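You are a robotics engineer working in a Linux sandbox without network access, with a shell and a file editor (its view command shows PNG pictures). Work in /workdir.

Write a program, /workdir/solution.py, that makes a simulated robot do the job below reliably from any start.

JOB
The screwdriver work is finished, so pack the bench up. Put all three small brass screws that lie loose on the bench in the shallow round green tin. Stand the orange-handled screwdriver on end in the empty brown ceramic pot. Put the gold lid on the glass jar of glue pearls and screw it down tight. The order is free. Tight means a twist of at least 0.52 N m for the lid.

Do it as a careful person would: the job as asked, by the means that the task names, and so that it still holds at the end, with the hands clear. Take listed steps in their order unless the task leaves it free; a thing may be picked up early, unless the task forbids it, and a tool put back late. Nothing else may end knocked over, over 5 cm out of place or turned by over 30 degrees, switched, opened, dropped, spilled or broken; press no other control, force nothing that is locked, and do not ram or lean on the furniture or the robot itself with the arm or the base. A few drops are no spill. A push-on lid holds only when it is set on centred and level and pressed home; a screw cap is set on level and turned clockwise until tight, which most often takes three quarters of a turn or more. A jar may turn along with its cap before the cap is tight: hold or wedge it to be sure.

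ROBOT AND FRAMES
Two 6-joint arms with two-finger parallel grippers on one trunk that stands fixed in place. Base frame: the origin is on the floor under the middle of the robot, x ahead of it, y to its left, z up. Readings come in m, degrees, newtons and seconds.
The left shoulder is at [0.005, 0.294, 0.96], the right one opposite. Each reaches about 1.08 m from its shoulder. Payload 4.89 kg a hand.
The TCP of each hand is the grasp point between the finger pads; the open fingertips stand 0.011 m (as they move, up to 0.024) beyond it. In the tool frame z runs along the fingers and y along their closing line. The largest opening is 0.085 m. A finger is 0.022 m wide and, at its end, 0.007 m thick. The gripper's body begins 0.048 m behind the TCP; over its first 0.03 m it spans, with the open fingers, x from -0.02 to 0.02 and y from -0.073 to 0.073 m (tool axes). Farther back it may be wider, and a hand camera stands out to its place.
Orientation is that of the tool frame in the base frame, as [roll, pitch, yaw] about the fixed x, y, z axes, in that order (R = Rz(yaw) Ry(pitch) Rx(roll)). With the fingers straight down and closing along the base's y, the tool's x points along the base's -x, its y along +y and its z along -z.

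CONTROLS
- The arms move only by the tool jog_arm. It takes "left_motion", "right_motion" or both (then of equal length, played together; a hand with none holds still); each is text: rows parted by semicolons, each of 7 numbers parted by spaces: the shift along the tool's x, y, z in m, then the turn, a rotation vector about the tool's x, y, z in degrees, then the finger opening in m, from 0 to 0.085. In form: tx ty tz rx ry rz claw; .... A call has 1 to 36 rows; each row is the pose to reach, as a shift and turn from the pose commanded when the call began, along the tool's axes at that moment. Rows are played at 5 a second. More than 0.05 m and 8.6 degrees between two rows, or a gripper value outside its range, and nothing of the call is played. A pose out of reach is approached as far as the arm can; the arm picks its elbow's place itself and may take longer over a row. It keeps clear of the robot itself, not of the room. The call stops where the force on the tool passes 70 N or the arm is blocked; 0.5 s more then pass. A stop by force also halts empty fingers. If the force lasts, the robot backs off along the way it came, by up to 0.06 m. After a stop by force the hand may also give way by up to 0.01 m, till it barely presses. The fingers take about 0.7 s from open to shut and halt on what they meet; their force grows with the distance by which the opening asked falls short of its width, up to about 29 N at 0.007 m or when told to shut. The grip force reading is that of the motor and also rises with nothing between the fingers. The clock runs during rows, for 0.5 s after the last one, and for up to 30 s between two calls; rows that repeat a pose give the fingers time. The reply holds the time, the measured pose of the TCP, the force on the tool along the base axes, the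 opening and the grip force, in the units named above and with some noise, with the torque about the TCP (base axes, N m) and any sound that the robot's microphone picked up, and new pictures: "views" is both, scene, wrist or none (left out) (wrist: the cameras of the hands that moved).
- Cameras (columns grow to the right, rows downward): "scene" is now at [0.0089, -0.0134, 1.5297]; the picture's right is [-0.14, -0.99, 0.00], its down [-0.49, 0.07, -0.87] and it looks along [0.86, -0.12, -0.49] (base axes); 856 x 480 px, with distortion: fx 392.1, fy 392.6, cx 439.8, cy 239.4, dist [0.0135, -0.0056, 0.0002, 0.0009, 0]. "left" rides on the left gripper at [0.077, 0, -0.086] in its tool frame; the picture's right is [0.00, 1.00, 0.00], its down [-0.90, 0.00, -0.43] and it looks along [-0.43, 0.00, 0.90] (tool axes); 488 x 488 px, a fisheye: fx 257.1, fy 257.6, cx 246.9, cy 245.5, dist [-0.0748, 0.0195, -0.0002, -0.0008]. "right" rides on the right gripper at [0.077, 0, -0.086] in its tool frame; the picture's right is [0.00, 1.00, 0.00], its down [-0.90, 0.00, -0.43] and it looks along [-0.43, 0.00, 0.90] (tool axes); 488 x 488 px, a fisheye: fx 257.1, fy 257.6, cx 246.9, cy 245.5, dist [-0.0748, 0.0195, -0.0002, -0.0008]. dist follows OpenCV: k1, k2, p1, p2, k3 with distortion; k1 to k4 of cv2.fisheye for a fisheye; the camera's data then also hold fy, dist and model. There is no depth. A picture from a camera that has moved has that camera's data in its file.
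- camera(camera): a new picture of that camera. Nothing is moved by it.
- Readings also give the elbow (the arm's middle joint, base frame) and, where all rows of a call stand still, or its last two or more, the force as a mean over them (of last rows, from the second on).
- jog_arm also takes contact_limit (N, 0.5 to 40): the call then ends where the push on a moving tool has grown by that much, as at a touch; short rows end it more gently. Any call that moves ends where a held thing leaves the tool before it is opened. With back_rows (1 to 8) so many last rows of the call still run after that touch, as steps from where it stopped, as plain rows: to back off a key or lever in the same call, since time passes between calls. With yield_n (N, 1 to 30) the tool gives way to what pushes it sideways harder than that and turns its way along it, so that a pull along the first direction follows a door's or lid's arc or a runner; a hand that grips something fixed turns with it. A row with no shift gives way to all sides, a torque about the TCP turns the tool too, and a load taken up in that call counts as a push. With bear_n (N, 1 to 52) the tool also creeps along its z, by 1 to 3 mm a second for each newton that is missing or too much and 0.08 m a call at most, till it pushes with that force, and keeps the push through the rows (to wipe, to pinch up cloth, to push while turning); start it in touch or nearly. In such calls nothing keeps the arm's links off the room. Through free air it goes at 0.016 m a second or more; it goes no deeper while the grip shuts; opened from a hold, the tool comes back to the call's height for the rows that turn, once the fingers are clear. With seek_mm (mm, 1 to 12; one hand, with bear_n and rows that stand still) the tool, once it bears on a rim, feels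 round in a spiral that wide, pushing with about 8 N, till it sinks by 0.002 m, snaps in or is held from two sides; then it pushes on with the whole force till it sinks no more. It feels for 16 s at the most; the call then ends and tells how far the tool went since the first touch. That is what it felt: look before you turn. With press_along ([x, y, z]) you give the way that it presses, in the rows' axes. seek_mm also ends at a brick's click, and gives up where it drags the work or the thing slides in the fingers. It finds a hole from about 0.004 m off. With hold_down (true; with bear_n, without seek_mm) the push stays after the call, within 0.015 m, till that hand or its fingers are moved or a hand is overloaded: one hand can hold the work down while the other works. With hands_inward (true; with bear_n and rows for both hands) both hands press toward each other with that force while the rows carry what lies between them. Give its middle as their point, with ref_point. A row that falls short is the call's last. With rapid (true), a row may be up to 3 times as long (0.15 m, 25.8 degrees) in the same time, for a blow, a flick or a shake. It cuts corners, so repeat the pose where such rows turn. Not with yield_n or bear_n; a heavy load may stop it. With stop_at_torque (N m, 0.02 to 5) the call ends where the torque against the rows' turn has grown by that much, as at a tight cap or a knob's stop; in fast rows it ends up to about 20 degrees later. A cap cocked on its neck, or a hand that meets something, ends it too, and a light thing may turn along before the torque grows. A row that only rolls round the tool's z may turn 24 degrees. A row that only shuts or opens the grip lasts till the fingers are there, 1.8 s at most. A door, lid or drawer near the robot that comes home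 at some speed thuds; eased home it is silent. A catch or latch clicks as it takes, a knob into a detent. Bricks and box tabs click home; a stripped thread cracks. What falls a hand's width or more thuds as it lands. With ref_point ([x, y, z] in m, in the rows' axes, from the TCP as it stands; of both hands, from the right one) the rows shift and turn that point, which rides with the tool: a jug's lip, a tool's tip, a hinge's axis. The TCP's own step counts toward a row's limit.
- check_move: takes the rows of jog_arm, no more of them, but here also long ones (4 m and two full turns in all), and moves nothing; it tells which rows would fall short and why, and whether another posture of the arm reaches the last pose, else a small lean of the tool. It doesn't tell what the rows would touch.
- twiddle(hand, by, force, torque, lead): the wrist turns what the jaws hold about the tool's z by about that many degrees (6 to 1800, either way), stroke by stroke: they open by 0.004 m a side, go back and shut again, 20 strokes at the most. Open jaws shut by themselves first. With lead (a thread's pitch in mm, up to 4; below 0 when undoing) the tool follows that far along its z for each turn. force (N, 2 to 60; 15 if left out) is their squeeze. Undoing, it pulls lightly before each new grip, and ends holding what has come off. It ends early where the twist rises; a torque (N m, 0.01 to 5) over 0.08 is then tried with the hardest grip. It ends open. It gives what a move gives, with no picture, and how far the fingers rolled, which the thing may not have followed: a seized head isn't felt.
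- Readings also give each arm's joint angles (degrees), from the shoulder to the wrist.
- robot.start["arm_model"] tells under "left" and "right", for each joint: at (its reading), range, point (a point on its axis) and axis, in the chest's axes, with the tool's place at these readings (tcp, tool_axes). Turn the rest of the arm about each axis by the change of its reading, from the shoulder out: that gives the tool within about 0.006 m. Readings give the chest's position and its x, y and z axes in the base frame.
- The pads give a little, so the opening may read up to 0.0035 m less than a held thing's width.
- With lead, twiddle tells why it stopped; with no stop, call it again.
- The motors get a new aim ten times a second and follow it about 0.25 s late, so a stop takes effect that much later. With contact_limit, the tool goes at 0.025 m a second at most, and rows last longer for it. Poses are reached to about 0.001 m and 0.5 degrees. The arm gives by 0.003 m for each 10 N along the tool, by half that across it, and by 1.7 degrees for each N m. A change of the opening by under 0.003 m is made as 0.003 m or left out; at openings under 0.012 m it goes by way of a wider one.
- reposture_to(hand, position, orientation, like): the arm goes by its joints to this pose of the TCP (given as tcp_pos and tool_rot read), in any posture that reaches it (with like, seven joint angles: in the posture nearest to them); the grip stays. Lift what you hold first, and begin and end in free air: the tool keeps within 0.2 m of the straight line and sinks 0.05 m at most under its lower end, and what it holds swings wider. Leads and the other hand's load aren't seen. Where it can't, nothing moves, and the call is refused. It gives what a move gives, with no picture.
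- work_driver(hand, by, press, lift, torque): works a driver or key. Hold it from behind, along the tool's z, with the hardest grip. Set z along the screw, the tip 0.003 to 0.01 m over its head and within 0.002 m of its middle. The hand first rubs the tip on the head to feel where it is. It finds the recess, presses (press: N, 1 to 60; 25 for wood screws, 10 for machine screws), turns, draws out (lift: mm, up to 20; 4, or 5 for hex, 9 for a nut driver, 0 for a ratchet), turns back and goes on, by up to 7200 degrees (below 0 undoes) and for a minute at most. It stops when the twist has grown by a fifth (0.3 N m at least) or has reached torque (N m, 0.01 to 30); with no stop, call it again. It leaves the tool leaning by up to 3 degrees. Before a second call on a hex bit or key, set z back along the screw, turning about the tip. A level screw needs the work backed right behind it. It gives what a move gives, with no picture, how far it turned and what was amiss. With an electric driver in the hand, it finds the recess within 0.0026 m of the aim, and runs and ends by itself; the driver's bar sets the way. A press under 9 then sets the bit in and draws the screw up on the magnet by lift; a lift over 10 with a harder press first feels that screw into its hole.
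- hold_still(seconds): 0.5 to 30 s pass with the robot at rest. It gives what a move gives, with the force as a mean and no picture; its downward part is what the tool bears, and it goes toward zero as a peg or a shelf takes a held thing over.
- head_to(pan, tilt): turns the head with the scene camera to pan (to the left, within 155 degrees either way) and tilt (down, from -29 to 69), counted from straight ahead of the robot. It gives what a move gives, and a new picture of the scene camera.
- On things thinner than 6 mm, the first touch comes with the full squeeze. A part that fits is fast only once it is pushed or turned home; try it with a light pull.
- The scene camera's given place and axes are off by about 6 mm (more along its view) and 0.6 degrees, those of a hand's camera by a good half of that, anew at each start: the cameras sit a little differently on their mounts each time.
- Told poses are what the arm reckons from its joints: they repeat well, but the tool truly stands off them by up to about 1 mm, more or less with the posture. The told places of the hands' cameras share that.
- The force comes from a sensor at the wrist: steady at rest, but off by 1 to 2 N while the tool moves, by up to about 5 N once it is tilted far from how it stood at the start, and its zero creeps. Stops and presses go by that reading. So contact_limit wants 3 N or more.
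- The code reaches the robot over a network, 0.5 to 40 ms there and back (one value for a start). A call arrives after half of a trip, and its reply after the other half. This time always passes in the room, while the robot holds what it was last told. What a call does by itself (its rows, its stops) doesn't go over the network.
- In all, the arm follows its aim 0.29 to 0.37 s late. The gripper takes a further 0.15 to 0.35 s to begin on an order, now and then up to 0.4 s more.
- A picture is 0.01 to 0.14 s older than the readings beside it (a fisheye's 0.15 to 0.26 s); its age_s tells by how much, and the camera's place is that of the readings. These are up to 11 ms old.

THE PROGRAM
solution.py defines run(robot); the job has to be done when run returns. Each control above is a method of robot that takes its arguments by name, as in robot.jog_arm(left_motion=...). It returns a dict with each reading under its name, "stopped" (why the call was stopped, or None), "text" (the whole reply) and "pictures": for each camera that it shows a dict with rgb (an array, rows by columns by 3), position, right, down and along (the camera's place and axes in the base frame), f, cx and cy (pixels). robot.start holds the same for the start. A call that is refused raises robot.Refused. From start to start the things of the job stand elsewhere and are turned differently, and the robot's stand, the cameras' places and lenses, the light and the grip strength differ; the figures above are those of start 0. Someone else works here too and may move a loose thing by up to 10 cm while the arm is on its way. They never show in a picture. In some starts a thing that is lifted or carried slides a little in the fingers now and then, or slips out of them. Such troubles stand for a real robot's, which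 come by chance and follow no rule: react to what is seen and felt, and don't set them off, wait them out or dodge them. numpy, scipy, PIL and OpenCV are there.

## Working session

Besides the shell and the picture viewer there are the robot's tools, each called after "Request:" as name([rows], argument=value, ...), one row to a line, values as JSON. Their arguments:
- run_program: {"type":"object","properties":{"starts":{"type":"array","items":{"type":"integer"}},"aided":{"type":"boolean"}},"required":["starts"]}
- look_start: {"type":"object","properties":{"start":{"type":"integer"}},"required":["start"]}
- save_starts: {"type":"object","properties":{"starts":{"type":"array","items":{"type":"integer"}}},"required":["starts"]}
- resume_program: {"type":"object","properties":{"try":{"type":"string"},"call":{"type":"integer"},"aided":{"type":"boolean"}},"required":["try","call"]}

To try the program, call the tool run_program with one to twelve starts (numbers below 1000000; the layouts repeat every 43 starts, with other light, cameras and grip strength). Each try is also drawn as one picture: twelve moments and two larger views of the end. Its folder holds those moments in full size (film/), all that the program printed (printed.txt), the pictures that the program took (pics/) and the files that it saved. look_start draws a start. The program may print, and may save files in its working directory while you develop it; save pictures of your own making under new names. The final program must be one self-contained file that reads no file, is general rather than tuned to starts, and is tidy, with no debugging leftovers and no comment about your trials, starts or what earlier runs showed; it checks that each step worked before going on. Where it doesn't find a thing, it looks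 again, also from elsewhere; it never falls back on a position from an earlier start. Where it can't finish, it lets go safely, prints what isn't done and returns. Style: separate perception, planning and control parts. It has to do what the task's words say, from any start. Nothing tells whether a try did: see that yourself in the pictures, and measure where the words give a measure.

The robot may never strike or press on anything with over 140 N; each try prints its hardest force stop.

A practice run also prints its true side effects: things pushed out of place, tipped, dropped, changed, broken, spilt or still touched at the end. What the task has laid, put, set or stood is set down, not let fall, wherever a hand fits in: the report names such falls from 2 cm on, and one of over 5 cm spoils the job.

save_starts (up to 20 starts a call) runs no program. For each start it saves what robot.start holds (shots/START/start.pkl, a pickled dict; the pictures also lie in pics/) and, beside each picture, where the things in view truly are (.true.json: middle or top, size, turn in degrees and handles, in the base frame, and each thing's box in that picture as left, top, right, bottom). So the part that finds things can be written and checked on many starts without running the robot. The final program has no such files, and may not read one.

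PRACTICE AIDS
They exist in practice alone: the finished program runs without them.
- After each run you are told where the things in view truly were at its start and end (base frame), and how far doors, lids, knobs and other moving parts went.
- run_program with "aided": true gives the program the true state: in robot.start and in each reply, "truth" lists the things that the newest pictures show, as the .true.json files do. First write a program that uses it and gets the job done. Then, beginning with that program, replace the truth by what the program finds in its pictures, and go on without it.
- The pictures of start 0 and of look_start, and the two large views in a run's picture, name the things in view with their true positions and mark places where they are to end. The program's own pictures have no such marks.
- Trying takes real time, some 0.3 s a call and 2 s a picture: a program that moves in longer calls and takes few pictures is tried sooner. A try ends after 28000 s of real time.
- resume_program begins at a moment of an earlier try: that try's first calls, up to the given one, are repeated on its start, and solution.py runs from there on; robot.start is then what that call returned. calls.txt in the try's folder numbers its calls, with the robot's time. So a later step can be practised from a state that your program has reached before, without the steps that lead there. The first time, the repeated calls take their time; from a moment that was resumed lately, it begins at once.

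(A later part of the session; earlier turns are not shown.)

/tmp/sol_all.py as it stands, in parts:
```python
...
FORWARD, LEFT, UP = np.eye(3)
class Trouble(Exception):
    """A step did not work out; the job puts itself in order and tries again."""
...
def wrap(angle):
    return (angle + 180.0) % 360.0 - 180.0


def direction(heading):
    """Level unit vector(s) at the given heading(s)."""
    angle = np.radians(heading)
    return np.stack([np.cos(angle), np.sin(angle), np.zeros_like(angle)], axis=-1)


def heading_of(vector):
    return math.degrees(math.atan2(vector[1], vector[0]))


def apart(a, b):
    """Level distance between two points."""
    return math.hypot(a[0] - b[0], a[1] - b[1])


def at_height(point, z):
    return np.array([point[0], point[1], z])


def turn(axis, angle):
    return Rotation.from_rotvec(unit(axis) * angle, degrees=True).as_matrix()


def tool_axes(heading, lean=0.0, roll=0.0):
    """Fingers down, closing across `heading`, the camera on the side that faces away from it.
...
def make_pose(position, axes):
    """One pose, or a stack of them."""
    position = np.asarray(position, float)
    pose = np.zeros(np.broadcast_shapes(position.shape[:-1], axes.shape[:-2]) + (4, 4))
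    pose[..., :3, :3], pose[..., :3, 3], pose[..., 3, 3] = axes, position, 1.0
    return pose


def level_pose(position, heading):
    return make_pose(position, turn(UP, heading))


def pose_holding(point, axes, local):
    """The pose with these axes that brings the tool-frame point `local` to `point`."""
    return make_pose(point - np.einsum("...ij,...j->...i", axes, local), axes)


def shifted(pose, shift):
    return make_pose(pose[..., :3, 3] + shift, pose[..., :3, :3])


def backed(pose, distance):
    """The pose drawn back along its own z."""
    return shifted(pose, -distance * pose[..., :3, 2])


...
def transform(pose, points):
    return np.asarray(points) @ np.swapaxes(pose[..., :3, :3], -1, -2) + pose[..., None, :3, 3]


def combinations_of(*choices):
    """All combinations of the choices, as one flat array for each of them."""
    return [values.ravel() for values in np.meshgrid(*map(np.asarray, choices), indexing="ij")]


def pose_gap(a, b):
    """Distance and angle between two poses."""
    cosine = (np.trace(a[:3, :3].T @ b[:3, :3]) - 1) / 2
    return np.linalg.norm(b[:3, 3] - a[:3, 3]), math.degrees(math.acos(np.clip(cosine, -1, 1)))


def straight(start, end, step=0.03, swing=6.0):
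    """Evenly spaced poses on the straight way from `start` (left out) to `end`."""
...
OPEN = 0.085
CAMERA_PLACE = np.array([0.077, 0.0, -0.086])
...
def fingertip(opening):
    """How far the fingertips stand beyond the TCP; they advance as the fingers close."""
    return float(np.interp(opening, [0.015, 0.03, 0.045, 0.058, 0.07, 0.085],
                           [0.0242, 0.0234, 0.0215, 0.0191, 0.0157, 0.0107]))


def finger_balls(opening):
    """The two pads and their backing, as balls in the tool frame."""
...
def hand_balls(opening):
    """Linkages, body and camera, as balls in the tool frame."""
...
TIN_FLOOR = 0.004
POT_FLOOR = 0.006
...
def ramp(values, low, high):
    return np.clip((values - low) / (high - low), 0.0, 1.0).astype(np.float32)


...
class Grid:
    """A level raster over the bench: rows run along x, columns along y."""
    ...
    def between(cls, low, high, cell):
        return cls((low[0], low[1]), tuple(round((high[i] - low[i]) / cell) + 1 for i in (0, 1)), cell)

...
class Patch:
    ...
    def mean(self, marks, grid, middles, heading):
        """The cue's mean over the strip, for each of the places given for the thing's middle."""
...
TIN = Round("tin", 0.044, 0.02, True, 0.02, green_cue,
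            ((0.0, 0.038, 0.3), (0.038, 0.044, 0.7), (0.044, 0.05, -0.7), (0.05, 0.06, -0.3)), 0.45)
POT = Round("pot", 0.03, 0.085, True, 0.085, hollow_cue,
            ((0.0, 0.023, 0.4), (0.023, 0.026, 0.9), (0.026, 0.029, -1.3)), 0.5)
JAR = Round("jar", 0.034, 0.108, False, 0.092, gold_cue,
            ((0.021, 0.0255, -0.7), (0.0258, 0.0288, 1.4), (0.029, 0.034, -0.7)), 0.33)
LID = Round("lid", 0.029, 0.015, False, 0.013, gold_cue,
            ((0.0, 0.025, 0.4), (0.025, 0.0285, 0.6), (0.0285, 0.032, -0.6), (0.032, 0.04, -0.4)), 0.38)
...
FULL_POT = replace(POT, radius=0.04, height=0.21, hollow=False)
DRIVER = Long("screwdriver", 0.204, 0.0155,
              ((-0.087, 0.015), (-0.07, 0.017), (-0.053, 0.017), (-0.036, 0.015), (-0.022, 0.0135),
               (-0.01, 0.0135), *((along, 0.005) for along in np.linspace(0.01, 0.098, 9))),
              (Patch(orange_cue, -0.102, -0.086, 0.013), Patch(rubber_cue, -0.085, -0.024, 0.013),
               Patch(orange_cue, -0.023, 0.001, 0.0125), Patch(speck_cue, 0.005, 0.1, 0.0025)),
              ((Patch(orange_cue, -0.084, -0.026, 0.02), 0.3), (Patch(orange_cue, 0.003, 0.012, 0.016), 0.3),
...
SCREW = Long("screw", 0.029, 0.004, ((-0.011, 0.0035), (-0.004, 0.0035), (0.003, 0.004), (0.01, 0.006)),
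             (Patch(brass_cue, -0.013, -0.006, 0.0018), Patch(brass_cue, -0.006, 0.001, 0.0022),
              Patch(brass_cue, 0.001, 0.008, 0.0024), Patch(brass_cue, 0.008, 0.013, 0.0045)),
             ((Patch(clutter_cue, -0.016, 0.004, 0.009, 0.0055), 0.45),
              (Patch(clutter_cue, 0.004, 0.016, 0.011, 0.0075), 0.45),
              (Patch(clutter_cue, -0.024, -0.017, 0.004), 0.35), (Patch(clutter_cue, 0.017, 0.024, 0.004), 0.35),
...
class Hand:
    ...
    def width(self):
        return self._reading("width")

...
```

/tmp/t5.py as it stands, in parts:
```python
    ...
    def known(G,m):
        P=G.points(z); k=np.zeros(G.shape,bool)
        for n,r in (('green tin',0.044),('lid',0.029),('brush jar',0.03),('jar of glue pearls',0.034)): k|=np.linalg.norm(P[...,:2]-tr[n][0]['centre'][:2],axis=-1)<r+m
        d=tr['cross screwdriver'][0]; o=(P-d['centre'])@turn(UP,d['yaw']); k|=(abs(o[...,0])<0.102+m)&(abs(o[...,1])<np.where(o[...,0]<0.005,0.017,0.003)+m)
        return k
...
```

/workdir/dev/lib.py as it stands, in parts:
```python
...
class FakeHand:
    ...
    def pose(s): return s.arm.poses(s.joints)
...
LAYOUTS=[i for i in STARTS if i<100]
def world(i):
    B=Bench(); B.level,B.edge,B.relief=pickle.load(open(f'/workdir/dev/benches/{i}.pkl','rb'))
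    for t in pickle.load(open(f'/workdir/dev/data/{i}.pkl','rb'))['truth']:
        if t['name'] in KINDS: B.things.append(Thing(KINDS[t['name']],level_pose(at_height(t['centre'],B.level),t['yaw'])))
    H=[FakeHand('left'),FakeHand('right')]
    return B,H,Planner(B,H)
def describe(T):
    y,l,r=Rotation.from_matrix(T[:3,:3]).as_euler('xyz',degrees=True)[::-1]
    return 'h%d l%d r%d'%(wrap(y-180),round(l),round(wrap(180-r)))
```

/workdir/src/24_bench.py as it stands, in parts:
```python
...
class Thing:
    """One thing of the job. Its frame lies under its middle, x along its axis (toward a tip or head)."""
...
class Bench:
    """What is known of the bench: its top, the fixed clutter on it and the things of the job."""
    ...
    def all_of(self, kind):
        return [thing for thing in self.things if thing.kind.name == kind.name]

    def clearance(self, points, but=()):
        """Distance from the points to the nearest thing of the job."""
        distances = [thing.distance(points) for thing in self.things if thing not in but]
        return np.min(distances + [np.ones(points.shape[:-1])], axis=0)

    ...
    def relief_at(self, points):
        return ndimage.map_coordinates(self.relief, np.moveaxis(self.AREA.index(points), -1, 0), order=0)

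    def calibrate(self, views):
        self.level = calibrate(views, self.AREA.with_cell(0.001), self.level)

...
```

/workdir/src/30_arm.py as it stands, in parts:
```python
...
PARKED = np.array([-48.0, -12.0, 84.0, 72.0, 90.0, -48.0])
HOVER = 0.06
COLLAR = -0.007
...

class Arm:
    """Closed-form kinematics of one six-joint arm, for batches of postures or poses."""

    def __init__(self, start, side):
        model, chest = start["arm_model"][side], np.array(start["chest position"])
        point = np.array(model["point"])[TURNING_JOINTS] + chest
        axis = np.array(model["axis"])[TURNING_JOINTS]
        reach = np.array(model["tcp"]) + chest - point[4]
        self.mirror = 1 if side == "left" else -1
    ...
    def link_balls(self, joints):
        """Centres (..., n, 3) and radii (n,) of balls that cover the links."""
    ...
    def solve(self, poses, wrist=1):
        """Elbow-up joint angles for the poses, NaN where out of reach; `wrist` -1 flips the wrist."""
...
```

```bash
cd /workdir && python3 - <<'E'
import re
p='src/30_arm.py'; s=open(p).read()
a=s.index('HOVER = 0.06'); b=s.index('class Arm:')
s=s[:a]+'''SIDEWAYS = np.array([-20.0, -20.0, 100.0, -20.0, -90.0, 0.0])
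HOVER = 0.06
HOLD_HOVER = 0.09
TRAVEL_HEIGHT = 0.17
COLLAR = -0.007
LID_GRIP = 0.0215
LID_SEAT = 0.0995
JAR_GRIP = 0.085
JAR_HOLD = 0.05
REGRIP_OPENING = 0.07


'''+s[b:]
open(p,'w').write(s)
E
cat > src/38_grasps.py <<'E'


@dataclass(frozen=True)
class Load:
    """A thing in a hand: its frame as seen from the tool, its width there, and where it was taken up."""
    thing: Thing
    local: np.ndarray
    width: float
    taken_at: np.ndarray

    @property
    def release_opening(self):
        return min(OPEN, 1.1 * self.width + 0.01)

    def balls(self):
        balls = self.thing.kind.balls()
        return np.column_stack([transform(self.local, balls[:, :3]), balls[:, 3]])


@dataclass(frozen=True)
class Grasp:
    """A way to take a thing, or a stack of them: pose, opening to come with, width once shut, and cost."""
    pose: np.ndarray
    opening: np.ndarray
    width: np.ndarray
    cost: np.ndarray

    def __getitem__(self, which):
        return Grasp(self.pose[which], self.opening[which], self.width[which], self.cost[which])

    def load(self, thing):
        return Load(thing, np.linalg.inv(self.pose) @ thing.frame, self.width, self.pose)


def resting_poses(points, axes, openings, pinch_depth, gap):
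    """Poses that pinch over the points, with the lowest corner of a finger `gap` above them."""
    tips = np.array([fingertip(opening) for opening in openings])
    slope_x, slope_y, slope_z = np.moveaxis(axes[:, 2], -1, 0)
    pinch = np.column_stack([-0.009 * np.clip(slope_x / 0.35, -1, 1), np.zeros(len(tips)), tips - pinch_depth])
    poses = pose_holding(points, axes, pinch)
    lowest = slope_z * tips - 0.011 * np.abs(slope_x) - (openings / 2 + 0.007) * np.abs(slope_y)
    poses[:, 2, 3] = points[..., 2] + gap - lowest
    return poses


def screw_grasps(screw):
    """From the sides, if need be askew or from end to end, with the fingertips down on the bench."""
    askew = [0, 10, -10, 20, -20, 32, -32, 80, 90, 100]
    skew, half_turn, lean, roll, along = combinations_of(
        askew, (0, 180), np.arange(-48.0, 33.0, 8.0), (0.0, -5.0, 5.0, -10.0, 10.0), (0.003, 0.009, -0.004))
    endwise = skew > 45
    across = 0.009 + SCREW.length * np.abs(np.sin(np.radians(skew))) * np.where(endwise, 0.75, 0.5)
    openings = np.round((across + 0.017) / 0.004) * 0.004
    points = screw.place + np.where(endwise, 0.0, along)[:, None] * screw.frame[:3, 0]
    poses = resting_poses(points, tool_axes(screw.heading + skew + half_turn, lean, roll), openings, 0.003, 0.0)
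    costs = (np.where(endwise, 1.5 + np.abs(skew - 90) / 15, (skew / 20) ** 2) + (lean / 30) ** 2
             + (roll / 8) ** 2 + np.abs(along - 0.003) / 0.02)
    return Grasp(poses, openings, np.where(endwise, 0.027, 0.007), costs)[~endwise | (along == 0.003)]


def driver_grasps(driver):
    """At the collar, leaning toward the butt so that the hand still points down once it is upright."""
    lean, roll, opening = combinations_of(np.arange(15.0, 46.0, 5.0), np.arange(-20.0, 21.0, 10.0), (0.055, 0.043))
    about_axis = Rotation.from_rotvec(roll[:, None] * driver.frame[:3, 0], degrees=True).as_matrix()
    axes = about_axis @ tool_axes(driver.heading, -lean)
    collar = driver.place + COLLAR * driver.frame[:3, 0]
    poses = pose_holding(collar + DRIVER.axis_height * UP, axes, [0.0, 0.0, 0.012])
    above_bench = resting_poses(collar, axes, np.minimum(opening, 0.03), 0.0, 0.002)[:, 2, 3]
    poses = backed(poses, np.maximum((above_bench - poses[:, 2, 3]) / -axes[:, 2, 2], 0.0)[:, None])
    costs = ((lean - 27) / 12) ** 2 + (roll / 12) ** 2 + 0.5 * (opening < 0.05)
    return Grasp(poses, opening, np.full(len(poses), 0.028), costs)


def round_grasps(thing, height):
    """Across a round thing from above, with the TCP at this height over its foot."""
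    heading, lean = combinations_of(np.arange(0.0, 360.0, 10.0), np.arange(-24.0, 25.0, 6.0))
    poses = make_pose(thing.place + height * UP, tool_axes(heading, lean))
    widths = np.full(len(poses), 2 * thing.kind.radius - 0.001)
    return Grasp(poses, np.minimum(widths + 0.023, OPEN), widths, (lean / 8) ** 2)


def grasps_for(thing):
    if thing.kind is SCREW:
        return screw_grasps(thing)
    if thing.kind is DRIVER:
        return driver_grasps(thing)
    return round_grasps(thing, LID_GRIP if thing.kind is LID else JAR_GRIP)


@dataclass(frozen=True)
class Goals:
    """Frames in which a thing may end and their costs, in or on a target or on the bare bench.

    It is lowered there from `rise` above, and counts as set down if it touches within `leeway`.
    """
    frames: np.ndarray
    costs: np.ndarray
    rise: float
    leeway: float
    target: Thing = None


def level_frames(places, costs, headings):
    frames = [level_pose(place, heading) for place in places for heading in headings]
    return np.reshape(frames, (-1, 4, 4)), np.repeat(costs, len(headings))


def bench_goals(places, headings=(0.0,)):
    return Goals(*level_frames(places, np.zeros(len(places)), headings), 0.015, 0.006)


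def tin_goals(tin, taken):
    """Places on the tin's floor, away from the screws that are there already."""
    places = tin.place + TIN_FLOOR * UP + 0.013 * direction(np.arange(0.0, 360.0, 60.0))
    gaps = np.array([min([apart(place, other) for other in taken] + [0.024]) for place in places])
    return Goals(*level_frames(places, (0.024 - gaps) / 0.006, np.arange(0.0, 360.0, 20.0)), 0.03, 0.0125, tin)


def jar_goals(jar):
    """The lid on the jar's neck."""
    return Goals(*level_frames([jar.place + LID_SEAT * UP], [0.0], np.arange(0.0, 360.0, 10.0)), 0.022, 0.004, jar)


def pot_goals(pot):
    """The screwdriver upright, its butt on the pot's floor."""
    middle = pot.place + (POT_FLOOR + DRIVER.length / 2) * UP
    axes = np.array([turn(UP, heading) @ turn(LEFT, -90.0) for heading in np.arange(0.0, 360.0, 10.0)])
    frames = pose_holding(middle, axes, DRIVER.axis_height * UP)
    return Goals(frames, np.zeros(len(frames)), POT.height + 0.01, 0.02, pot)


@dataclass(frozen=True)
class Capping:
    """One hand holds the jar in pose `hold`; the other turns the lid in strokes of `sweep` from `heading`."""
    holder: object
    hold: np.ndarray
    turner: object
    heading: float
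    sweep: float
    cost: float
E
cat > src/40_planner.py <<'E'


class Planner:
    """Chooses poses and ways that the arms can reach and that keep clear of everything known."""

    VOXEL = 0.004

    def __init__(self, bench, hands):
        self.bench, self.hands = bench, hands
        self.relief, self.field = None, None
        self.failed_grasps = []

    def _clutter_distance(self, points):
        if self.relief is not self.bench.relief:
            self.relief = self.bench.relief
            skip = round(self.VOXEL / Bench.AREA.cell)
            free = self.relief[::skip, ::skip, None] <= np.arange(0.0, 0.16, self.VOXEL)
            free[-1, 0, 0] = False
            self.field = (ndimage.distance_transform_edt(free) - 0.5) * self.VOXEL
        index = (points - [*Bench.AREA.corner, self.bench.level]) / self.VOXEL
        return ndimage.map_coordinates(self.field, np.moveaxis(index, -1, 0), order=1, mode="nearest")

    @staticmethod
    def body(hand, joints, opening, load=None):
        """Balls that cover the arm, hand and load, and which of them may come down to the bench."""
        tips = np.vstack([finger_balls(opening)] + ([load.balls()] if load else []))
        tool = np.vstack([tips, hand_balls(opening)])
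        links, link_radii = hand.arm.link_balls(joints)
        centres = np.concatenate([transform(hand.arm.poses(joints), tool[:, :3]), links], axis=-2)
        radii = np.concatenate([tool[:, 3], link_radii])
        return centres, radii, np.arange(len(radii)) < len(tips)

    def room(self, hand, joints, opening, load=None, but=(), other_body=None):
        """The least gap between the arm in each of these postures and anything but the things `but`.

        The other arm counts as it stands now, unless its body is given.
        """
        centres, radii, may_touch = self.body(hand, joints, opening, load)
        gaps = np.minimum.reduce([centres[..., 2] - self.bench.level + 0.016 * may_touch,
                                  self._clutter_distance(centres),
                                  self.bench.clearance(centres, (*but, load and load.thing))]) - radii
        if other_body is None:
            other = next(each for each in self.hands if each is not hand)
            other_body = self.body(other, other.joints, other.width, other.load)
        low, high = centres.min(axis=(0, 1)) - 0.12, centres.max(axis=(0, 1)) + 0.12
        for centre, radius in zip(*other_body[:2]):
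            if np.all((low < centre) & (centre < high)):
                gaps = np.minimum(gaps, np.linalg.norm(centres - centre, axis=-1) - radii - radius)
        return gaps.min(axis=-1)

    def strain(self, hand, stages, opening, wrist=1, margin=0.014, **surroundings):
        """The cost of passing through the stages, for each of many ways; infinite where it can't be done."""
        joints = hand.arm.solve(np.stack(stages, axis=1), wrist)
        slack = hand.arm.slack(joints).min(axis=1)
        usable = (slack > 0) & (np.abs(np.diff(joints, axis=1)).max(axis=(1, 2), initial=0) < 90)
        costs = np.full(len(slack), np.inf)
        if usable.any():
            room = self.room(hand, joints[usable].reshape(-1, 6), opening, **surroundings)
            room = room.reshape(-1, len(stages)).min(axis=1)
            costs[usable] = np.where(room > -0.004, (np.maximum(margin - room, 0) / 0.007) ** 2, np.inf)
        return costs + (np.maximum(12 - slack, 0) / 12) ** 2

    @staticmethod
    def _travel(hand, poses):
        return np.nan_to_num(np.abs(hand.arm.solve(poses) - hand.joints).max(axis=-1)) / 250

    def _grasp_costs(self, hand, thing, grasps):
        costs = grasps.cost + self._travel(hand, backed(grasps.pose, HOVER))
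        for opening in np.unique(grasps.opening):
            poses = grasps.pose[grasps.opening == opening]
            stages = [poses, backed(poses, HOVER / 2), backed(poses, HOVER)]
            costs[grasps.opening == opening] += self.strain(hand, stages, opening, but=(thing,))
        for failed in self.failed_grasps:
            costs += 1.5 * (np.linalg.norm((grasps.pose - failed) * [1, 1, 1, 10], axis=(1, 2)) < 0.35)
        return costs

    def _release_costs(self, hand, load, goals):
        poses = goals.frames @ np.linalg.inv(load.local)
        in_tin = goals.target is not None and goals.target.kind is TIN
        near = dict(but=(load.thing,) if in_tin else (load.thing, goals.target), margin=0.006 if in_tin else 0.014)
        lowering = [shifted(poses, 0.004 * UP), shifted(poses, goals.rise * UP)]
        leaving = [backed(poses, HOVER / 3), backed(poses, HOVER)]
        return poses, goals.costs + np.maximum(self.strain(hand, lowering, load.release_opening, load=load, **near),
                                               self.strain(hand, leaving, load.release_opening, **near))

    def transfer(self, thing, goals):
        """The best hand and grasp for taking the thing to one of the goals, or None."""
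        grasps, best, least = grasps_for(thing), None, np.inf
        for hand in self.hands:
            costs = self._grasp_costs(hand, thing, grasps)
            for number in np.argsort(costs)[:40]:
                if costs[number] >= least:
                    break
                _, release_costs = self._release_costs(hand, grasps[number].load(thing), goals)
                if costs[number] + release_costs.min() < least:
                    least = costs[number] + release_costs.min()
                    best = hand, replace(grasps[number], cost=least)
        return best

    def release(self, hand, goals):
        """The pose in which the hand best lets go of its load."""
        poses, costs = self._release_costs(hand, hand.load, goals)
        if not np.isfinite(costs).any():
            raise Trouble(f"there is no way to set the {hand.load.thing.kind.name} down there")
        return poses[np.argmin(costs + self._travel(hand, poses))]

    def peek(self, hand, hover):
        """A pose beside the hover from which the hand's camera sees past the load."""
        shifts = np.array([0.05, 0.035, 0.02, 0.0])
        poses = shifted(hover, -shifts[:, None] * at_height(hover[:3, 0], 0.0))
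        return poses[np.argmin(self.strain(hand, [poses], hand.width, margin=0.008, load=hand.load) - 40 * shifts)]

    def vantage(self, hand, point, height, heading=None):
        """The cost and pose of the best look down on a point from this height."""
        headings, lean, pull = combinations_of(
            np.arange(0.0, 360.0, 10.0), (0.0, -12.0, -24.0), np.arange(0.0, 0.26, 0.02))
        eyes = at_height(point, self.bench.level + height) - pull[:, None] * direction(
            heading_of(point - hand.arm.base))
        axes = tool_axes(headings, lean)
        poses = pose_holding(eyes, axes, CAMERA_PLACE)
        sight = np.einsum("nji,nj->ni", axes, at_height(point, self.bench.level) - eyes)
        toward_fingers = np.degrees(np.arctan2(-sight[:, 0], sight[:, 2]))
        detour = self._travel(hand, poses) if heading is None else np.abs(wrap(headings - heading)) / 25
        costs = self.strain(hand, [poses, shifted(poses, -0.02 * UP)], OPEN) + detour + pull / 0.04 - lean / 20
        costs += np.maximum(np.abs(toward_fingers - 3) - 15, 0) / 4
        return costs.min(), poses[np.argmin(costs)]

    def capping(self, jar, but=()):
        """The best way to hold the jar where it stands and turn its lid, or None."""
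        headings = np.arange(0.0, 360.0, 10.0)
        caps = make_pose(jar.place + (LID_SEAT + LID_GRIP - 0.004) * UP, tool_axes(headings))
        holds = backed(make_pose(jar.place + JAR_HOLD * UP, tool_axes(headings, -80.0)), 0.005)
        but, options = (jar, *but), []
        for holder, turner in itertools.permutations(self.hands):
            hold_costs = self.strain(holder, [holds, backed(holds, HOLD_HOVER / 2), backed(holds, HOLD_HOVER)], OPEN,
                                     wrist=-1, but=but, other_body=self.body(turner, PARKED, OPEN))
            for hold, hold_cost in zip(holds[np.isfinite(hold_costs)], hold_costs[np.isfinite(hold_costs)]):
                holding = self.body(holder, holder.arm.solve(hold, -1), 2 * JAR.radius)
                cap_costs = self.strain(turner, [caps, backed(caps, HOVER)], REGRIP_OPENING,
                                        but=but, other_body=holding)
                for steps, price in ((9, 0.0), (6, 0.7)):
                    worst = np.max([np.roll(cap_costs, step) for step in range(steps + 1)], axis=0)
                    options.append(Capping(holder, hold, turner, headings[np.argmin(worst)], 10.0 * steps,
                                           hold_cost + worst.min() + price))
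        return min((option for option in options if option.cost < np.inf), key=lambda option: option.cost,
                   default=None)

    def free_places(self, thing, margin):
        """Places in reach of both arms with a margin of bare bench around them, the nearest first."""
        grid = Grid.between((self.bench.edge + 0.07, -0.15), (max(0.8, self.bench.edge + 0.11), 0.3), 0.03)
        places = grid.points(self.bench.level).reshape(-1, 3)
        probes = places + 0.01 * UP
        clear = np.minimum(self.bench.clearance(probes, (thing,)), self._clutter_distance(probes)) > margin
        return sorted(places[clear], key=lambda place: apart(place, thing.place))

    def work_place(self, jar, but=()):
        """Where the jar should stand to be screwed shut: where it is if that will do, else nearby."""
        best, least = None, np.inf
        for place in [jar.place] + self.free_places(jar, JAR.radius + 0.025):
            distance = apart(place, jar.place)
            price = 1.5 + distance / 0.1 if distance else 0.0
            if price >= least:
                break
            capping = self.capping(Thing(jar.kind, level_pose(place, 0.0)), (jar, *but))
            if capping and price + capping.cost < least and (not distance or self.transfer(jar, bench_goals([place]))):
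                best, least = place, price + capping.cost
        if best is None:
            raise Trouble("there is no place where both hands can work on the jar")
        return best

    def route(self, hand, goal, but=()):
        """Poses from where the hand stands to the goal, by the best way that keeps clear."""
        start, wrist, opening = hand.pose, hand.wrist, max(hand.opening, hand.width)
        ends = np.array([hand.joints, hand.arm.solve(goal, wrist)])
        if not np.isfinite(ends).all():
            raise Trouble(f"a pose is out of the {hand.side} arm's reach")
        start_room, goal_room = self.room(hand, ends, opening, hand.load, but)
        best, least = None, np.inf
        for poses in self._ways(hand, start, goal, ends, but):
            joints = hand.arm.solve(poses, wrist)
            steady = np.abs(np.diff(np.vstack([ends[0], joints]), axis=0)).max() < 30
            if not steady or hand.arm.slack(joints).min() < min(0.0, *hand.arm.slack(ends)) - 1.0:
                continue
            from_start, from_goal = (np.linalg.norm(poses[:, :3, 3] - end[:3, 3], axis=1) for end in (start, goal))
            wanted = np.minimum(0.02, np.minimum(start_room + 0.12 * from_start, goal_room + 0.12 * from_goal))
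            room = self.room(hand, joints, opening, hand.load, but)
            shortfall = (wanted - room).max()
            if shortfall < 0.003:
                return poses
            if shortfall < least and room.min() > min(0.004, start_room - 0.002, goal_room - 0.002):
                best, least = poses, shortfall
        if best is None:
            raise Trouble(f"there is no clear way for the {hand.side} arm")
        return best

    def _ways(self, hand, start, goal, ends, but):
        """Yields ways to the goal, the best first: up and back, across in a bow, and down again.

        Empty hands go high. Loads go low, and not over places where a slip would lose them.
        """
        (here, there), options = (start[:3, 3], goal[:3, 3]), []
        lowest, span = min(here[2], there[2]), apart(here, there)
        wished = lowest if hand.load or span < 0.06 else max(lowest, self.bench.level + TRAVEL_HEIGHT)
        floors = {wished, *(lowest + lift for lift in (0.0, 0.02, 0.045, 0.08, 0.12, 0.17, 0.24))}
        bows = (0.0, 0.05, -0.05, 0.1, -0.1, 0.16, -0.16) if span > 0.06 else (0.0,)
        share = np.linspace(0.0, 1.0, 31)[:, None]
        aside = np.sin(np.pi * share) * direction(heading_of(there - here) + 90.0)
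        for floor, pull, bow in itertools.product(floors, (0.0, 0.05, 0.11, 0.2), bows):
            first, second = (at_height(end, max(end[2], floor)) - pull * (apart(end, hand.arm.base) > 0.6)
                             * direction(heading_of(end - hand.arm.base)) for end in (here, there))
            track = first + share * (second - first) + bow * aside
            risk = self.bench.pitfalls(track, (hand.load.thing, *but)).mean() * span if hand.load else 0.0
            options.append((abs(floor - wished) + 0.4 * pull + 0.2 * abs(bow) + risk, track))
        turning = hand.arm.poses(np.linspace(*ends, 13))
        sweep = 12 * max(pose_gap(a, b)[1] for a, b in zip(turning, turning[1:]))
        step, swing = (0.02, 5.0) if hand.load else (0.035, 7.0)
        for _, track in sorted(options, key=lambda option: option[0]):
            length = 30 * np.linalg.norm(np.diff(track, axis=0), axis=1).max()
            shares = np.linspace(0.0, 1.0, 1 + max(1, math.ceil(length / step), math.ceil(sweep / swing)))
            places = np.column_stack([np.interp(shares, share[:, 0], values) for values in track.T])
            across = make_pose(places, hand.arm.poses(np.linspace(*ends, len(shares)))[:, :3, :3])
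            across[0, :3, :3], across[-1, :3, :3] = start[:3, :3], goal[:3, :3]
            yield np.concatenate([straight(start, across[0], step), across[1:], straight(across[-1], goal, step)])
E
python3 - <<'E'
p='/workdir/src/24_bench.py'; s=open(p).read()
s=s.replace('''    def calibrate(self, views):
''','''    def pitfalls(self, points, but):
        """How bad it would be to drop something at the points: off the edge, into a vessel, among clutter."""
        harm = 3.0 * ramp(self.edge - points[..., 0], -0.05, 0.0) + 0.3 * (self.relief_at(points) > 0)
        for thing in self.things:
            if isinstance(thing.kind, Round) and thing.kind is not TIN and thing not in but:
                aside = np.linalg.norm((points - thing.place)[..., :2], axis=-1) - thing.kind.radius
                harm += 3.0 * ramp(-aside, -0.04, -0.01)
        return harm

    def calibrate(self, views):
''')
open(p,'w').write(s)
E
cat > /tmp/p2.py <<'E'
exec(open('/workdir/dev/lib.py').read())
for i in LAYOUTS[int(sys.argv[1])::2]:
    B,H,P=world(i); t=time.time()
    for s in B.all_of(SCREW): B.things.remove(s)
    jar,lid,pot,drv=(B.all_of(k)[0] for k in (JAR,LID,POT,DRIVER))
    def c(x): return '----' if x is None else '%s h%d t%d/%d %.1f'%(x.holder.side[0],heading_of(x.hold[:3,2]),wrap(x.heading),x.sweep,x.cost)
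    a=P.capping(jar,(lid,))
    try: w=P.work_place(jar,(lid,)); wt='move %.2f %s'%(apart(w,jar.place),c(P.capping(Thing(JAR,level_pose(w,0)),(jar,lid))))
    except Trouble as e: wt=str(e); w=jar.place
    pot.kind=FULL_POT; b=P.capping(jar,(lid,drv)); pot.kind=POT
    j0=jar.frame; jar.frame=level_pose(w,0); r=P.transfer(lid,jar_goals(jar)); jar.frame=j0
    print(i,jar.place[:2].round(2),'lying:',c(a),'| stood:',c(b),'|',wt,'| lid',r and '%s %s %.1f'%(r[0].side[0],describe(r[1].pose),r[1].cost),'%.0fs'%(time.time()-t))
E
export OMP_NUM_THREADS=1; (timeout 550 python3 -u /tmp/p2.py 0 > /tmp/a.txt 2>&1 & timeout 550 python3 -u /tmp/p2.py 1 > /tmp/b.txt 2>&1; wait); sort -n /tmp/a.txt /tmp/b.txt
```

```text
0 [0.78 0.19] lying: r h0 t10/60 6.0 | stood: ---- | move 0.03 r h9 t50/90 0.0 | lid l h-70 l0 r0 0.2 2s
1 [0.83 0.15] lying: r h60 t100/90 0.2 | stood: r h9 t50/90 0.1 | move 0.00 r h60 t100/90 0.2 | lid l h-100 l0 r0 0.5 3s
2 [0.86 0.1 ] lying: ---- | stood: ---- | move 0.08 r h9 t50/90 0.0 | lid l h-80 l0 r0 0.2 2s
3 [0.92 0.31] lying: ---- | stood: ---- | move 0.19 r h60 t100/90 0.0 | lid l h-49 l0 r0 0.2 2s
4 [0.84 0.08] lying: ---- | stood: ---- | move 0.21 r h20 t60/90 0.0 | lid l h-90 l0 r0 0.2 1s
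5 [0.8  0.03] lying: ---- | stood: ---- | move 0.04 r h49 t90/90 0.0 | lid l h-70 l0 r0 0.2 2s
7 [0.84 0.06] lying: ---- | stood: ---- | move 0.23 r h20 t60/90 0.0 | lid l h0 l0 r0 0.2 2s
8 [0.8  0.12] lying: r h49 t90/90 0.0 | stood: r h9 t50/90 0.0 | move 0.00 r h49 t90/90 0.0 | lid l h-70 l0 r0 0.2 2s
10 [0.76 0.33] lying: r h49 t90/90 0.7 | stood: r h49 t90/90 0.7 | move 0.00 r h49 t90/90 0.7 | lid l h59 l6 r0 1.0 1s
11 [0.78 0.17] lying: r h0 t10/60 1.6 | stood: ---- | move 0.00 r h0 t10/60 1.6 | lid l h-119 l6 r0 1.2 2s
12 [0.71 0.15] lying: r h9 t50/90 6.3 | stood: ---- | move 0.18 r h9 t50/90 0.0 | lid l h-70 l0 r0 0.2 3s
14 [0.74 0.07] lying: r h9 t50/90 0.0 | stood: r h9 t50/90 0.0 | move 0.00 r h9 t50/90 0.0 | lid l h-70 l0 r0 0.2 2s
15 [0.77 0.12] lying: r h29 t70/90 1.9 | stood: r h9 t50/90 0.0 | move 0.00 r h29 t70/90 1.9 | lid l h-70 l0 r0 0.2 2s
16 [0.79 0.19] lying: r h0 t10/60 7.9 | stood: ---- | move 0.22 l h-30 t10/90 0.0 | lid l h-80 l6 r0 0.7 3s
17 [0.73 0.34] lying: r h39 t80/90 0.0 | stood: r h39 t80/90 0.0 | move 0.00 r h39 t80/90 0.0 | lid l h-100 l0 r0 0.2 1s
18 [0.86 0.02] lying: ---- | stood: ---- | move 0.09 r h70 t110/90 0.1 | lid l h-60 l0 r0 0.2 3s
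20 [0.77 0.18] lying: ---- | stood: r h0 t10/60 1.5 | move 0.30 l h-40 t0/90 0.0 | lid l h-70 l0 r0 0.2 2s
21 [0.81 0.1 ] lying: r h0 t40/90 0.8 | stood: r h0 t40/90 0.3 | move 0.00 r h0 t40/90 0.8 | lid l h-19 l0 r0 0.7 3s
22 [0.84 0.35] lying: ---- | stood: ---- | move 0.21 r h9 t50/90 0.0 | lid l h-90 l0 r0 0.2 2s
23 [0.63 0.26] lying: r h20 t60/90 0.0 | stood: r h20 t60/90 0.0 | move 0.00 r h20 t60/90 0.0 | lid l h-149 l0 r0 0.4 2s
25 [0.85 0.34] lying: ---- | stood: ---- | move 0.21 r h20 t60/90 0.1 | lid l h-90 l0 r0 0.2 2s
27 [0.83 0.1 ] lying: ---- | stood: ---- | move 0.02 r h20 t60/90 0.9 | lid l h-49 l6 r0 0.8 3s
28 [ 0.69 -0.  ] lying: l h-50 t0/90 0.0 | stood: l h-59 t-20/90 0.0 | move 0.00 l h-50 t0/90 0.0 | lid l h-70 l0 r0 0.2 3s
29 [0.61 0.23] lying: r h20 t60/90 0.0 | stood: r h20 t60/90 0.0 | move 0.00 r h20 t60/90 0.0 | lid l h-49 l0 r0 0.2 3s
```

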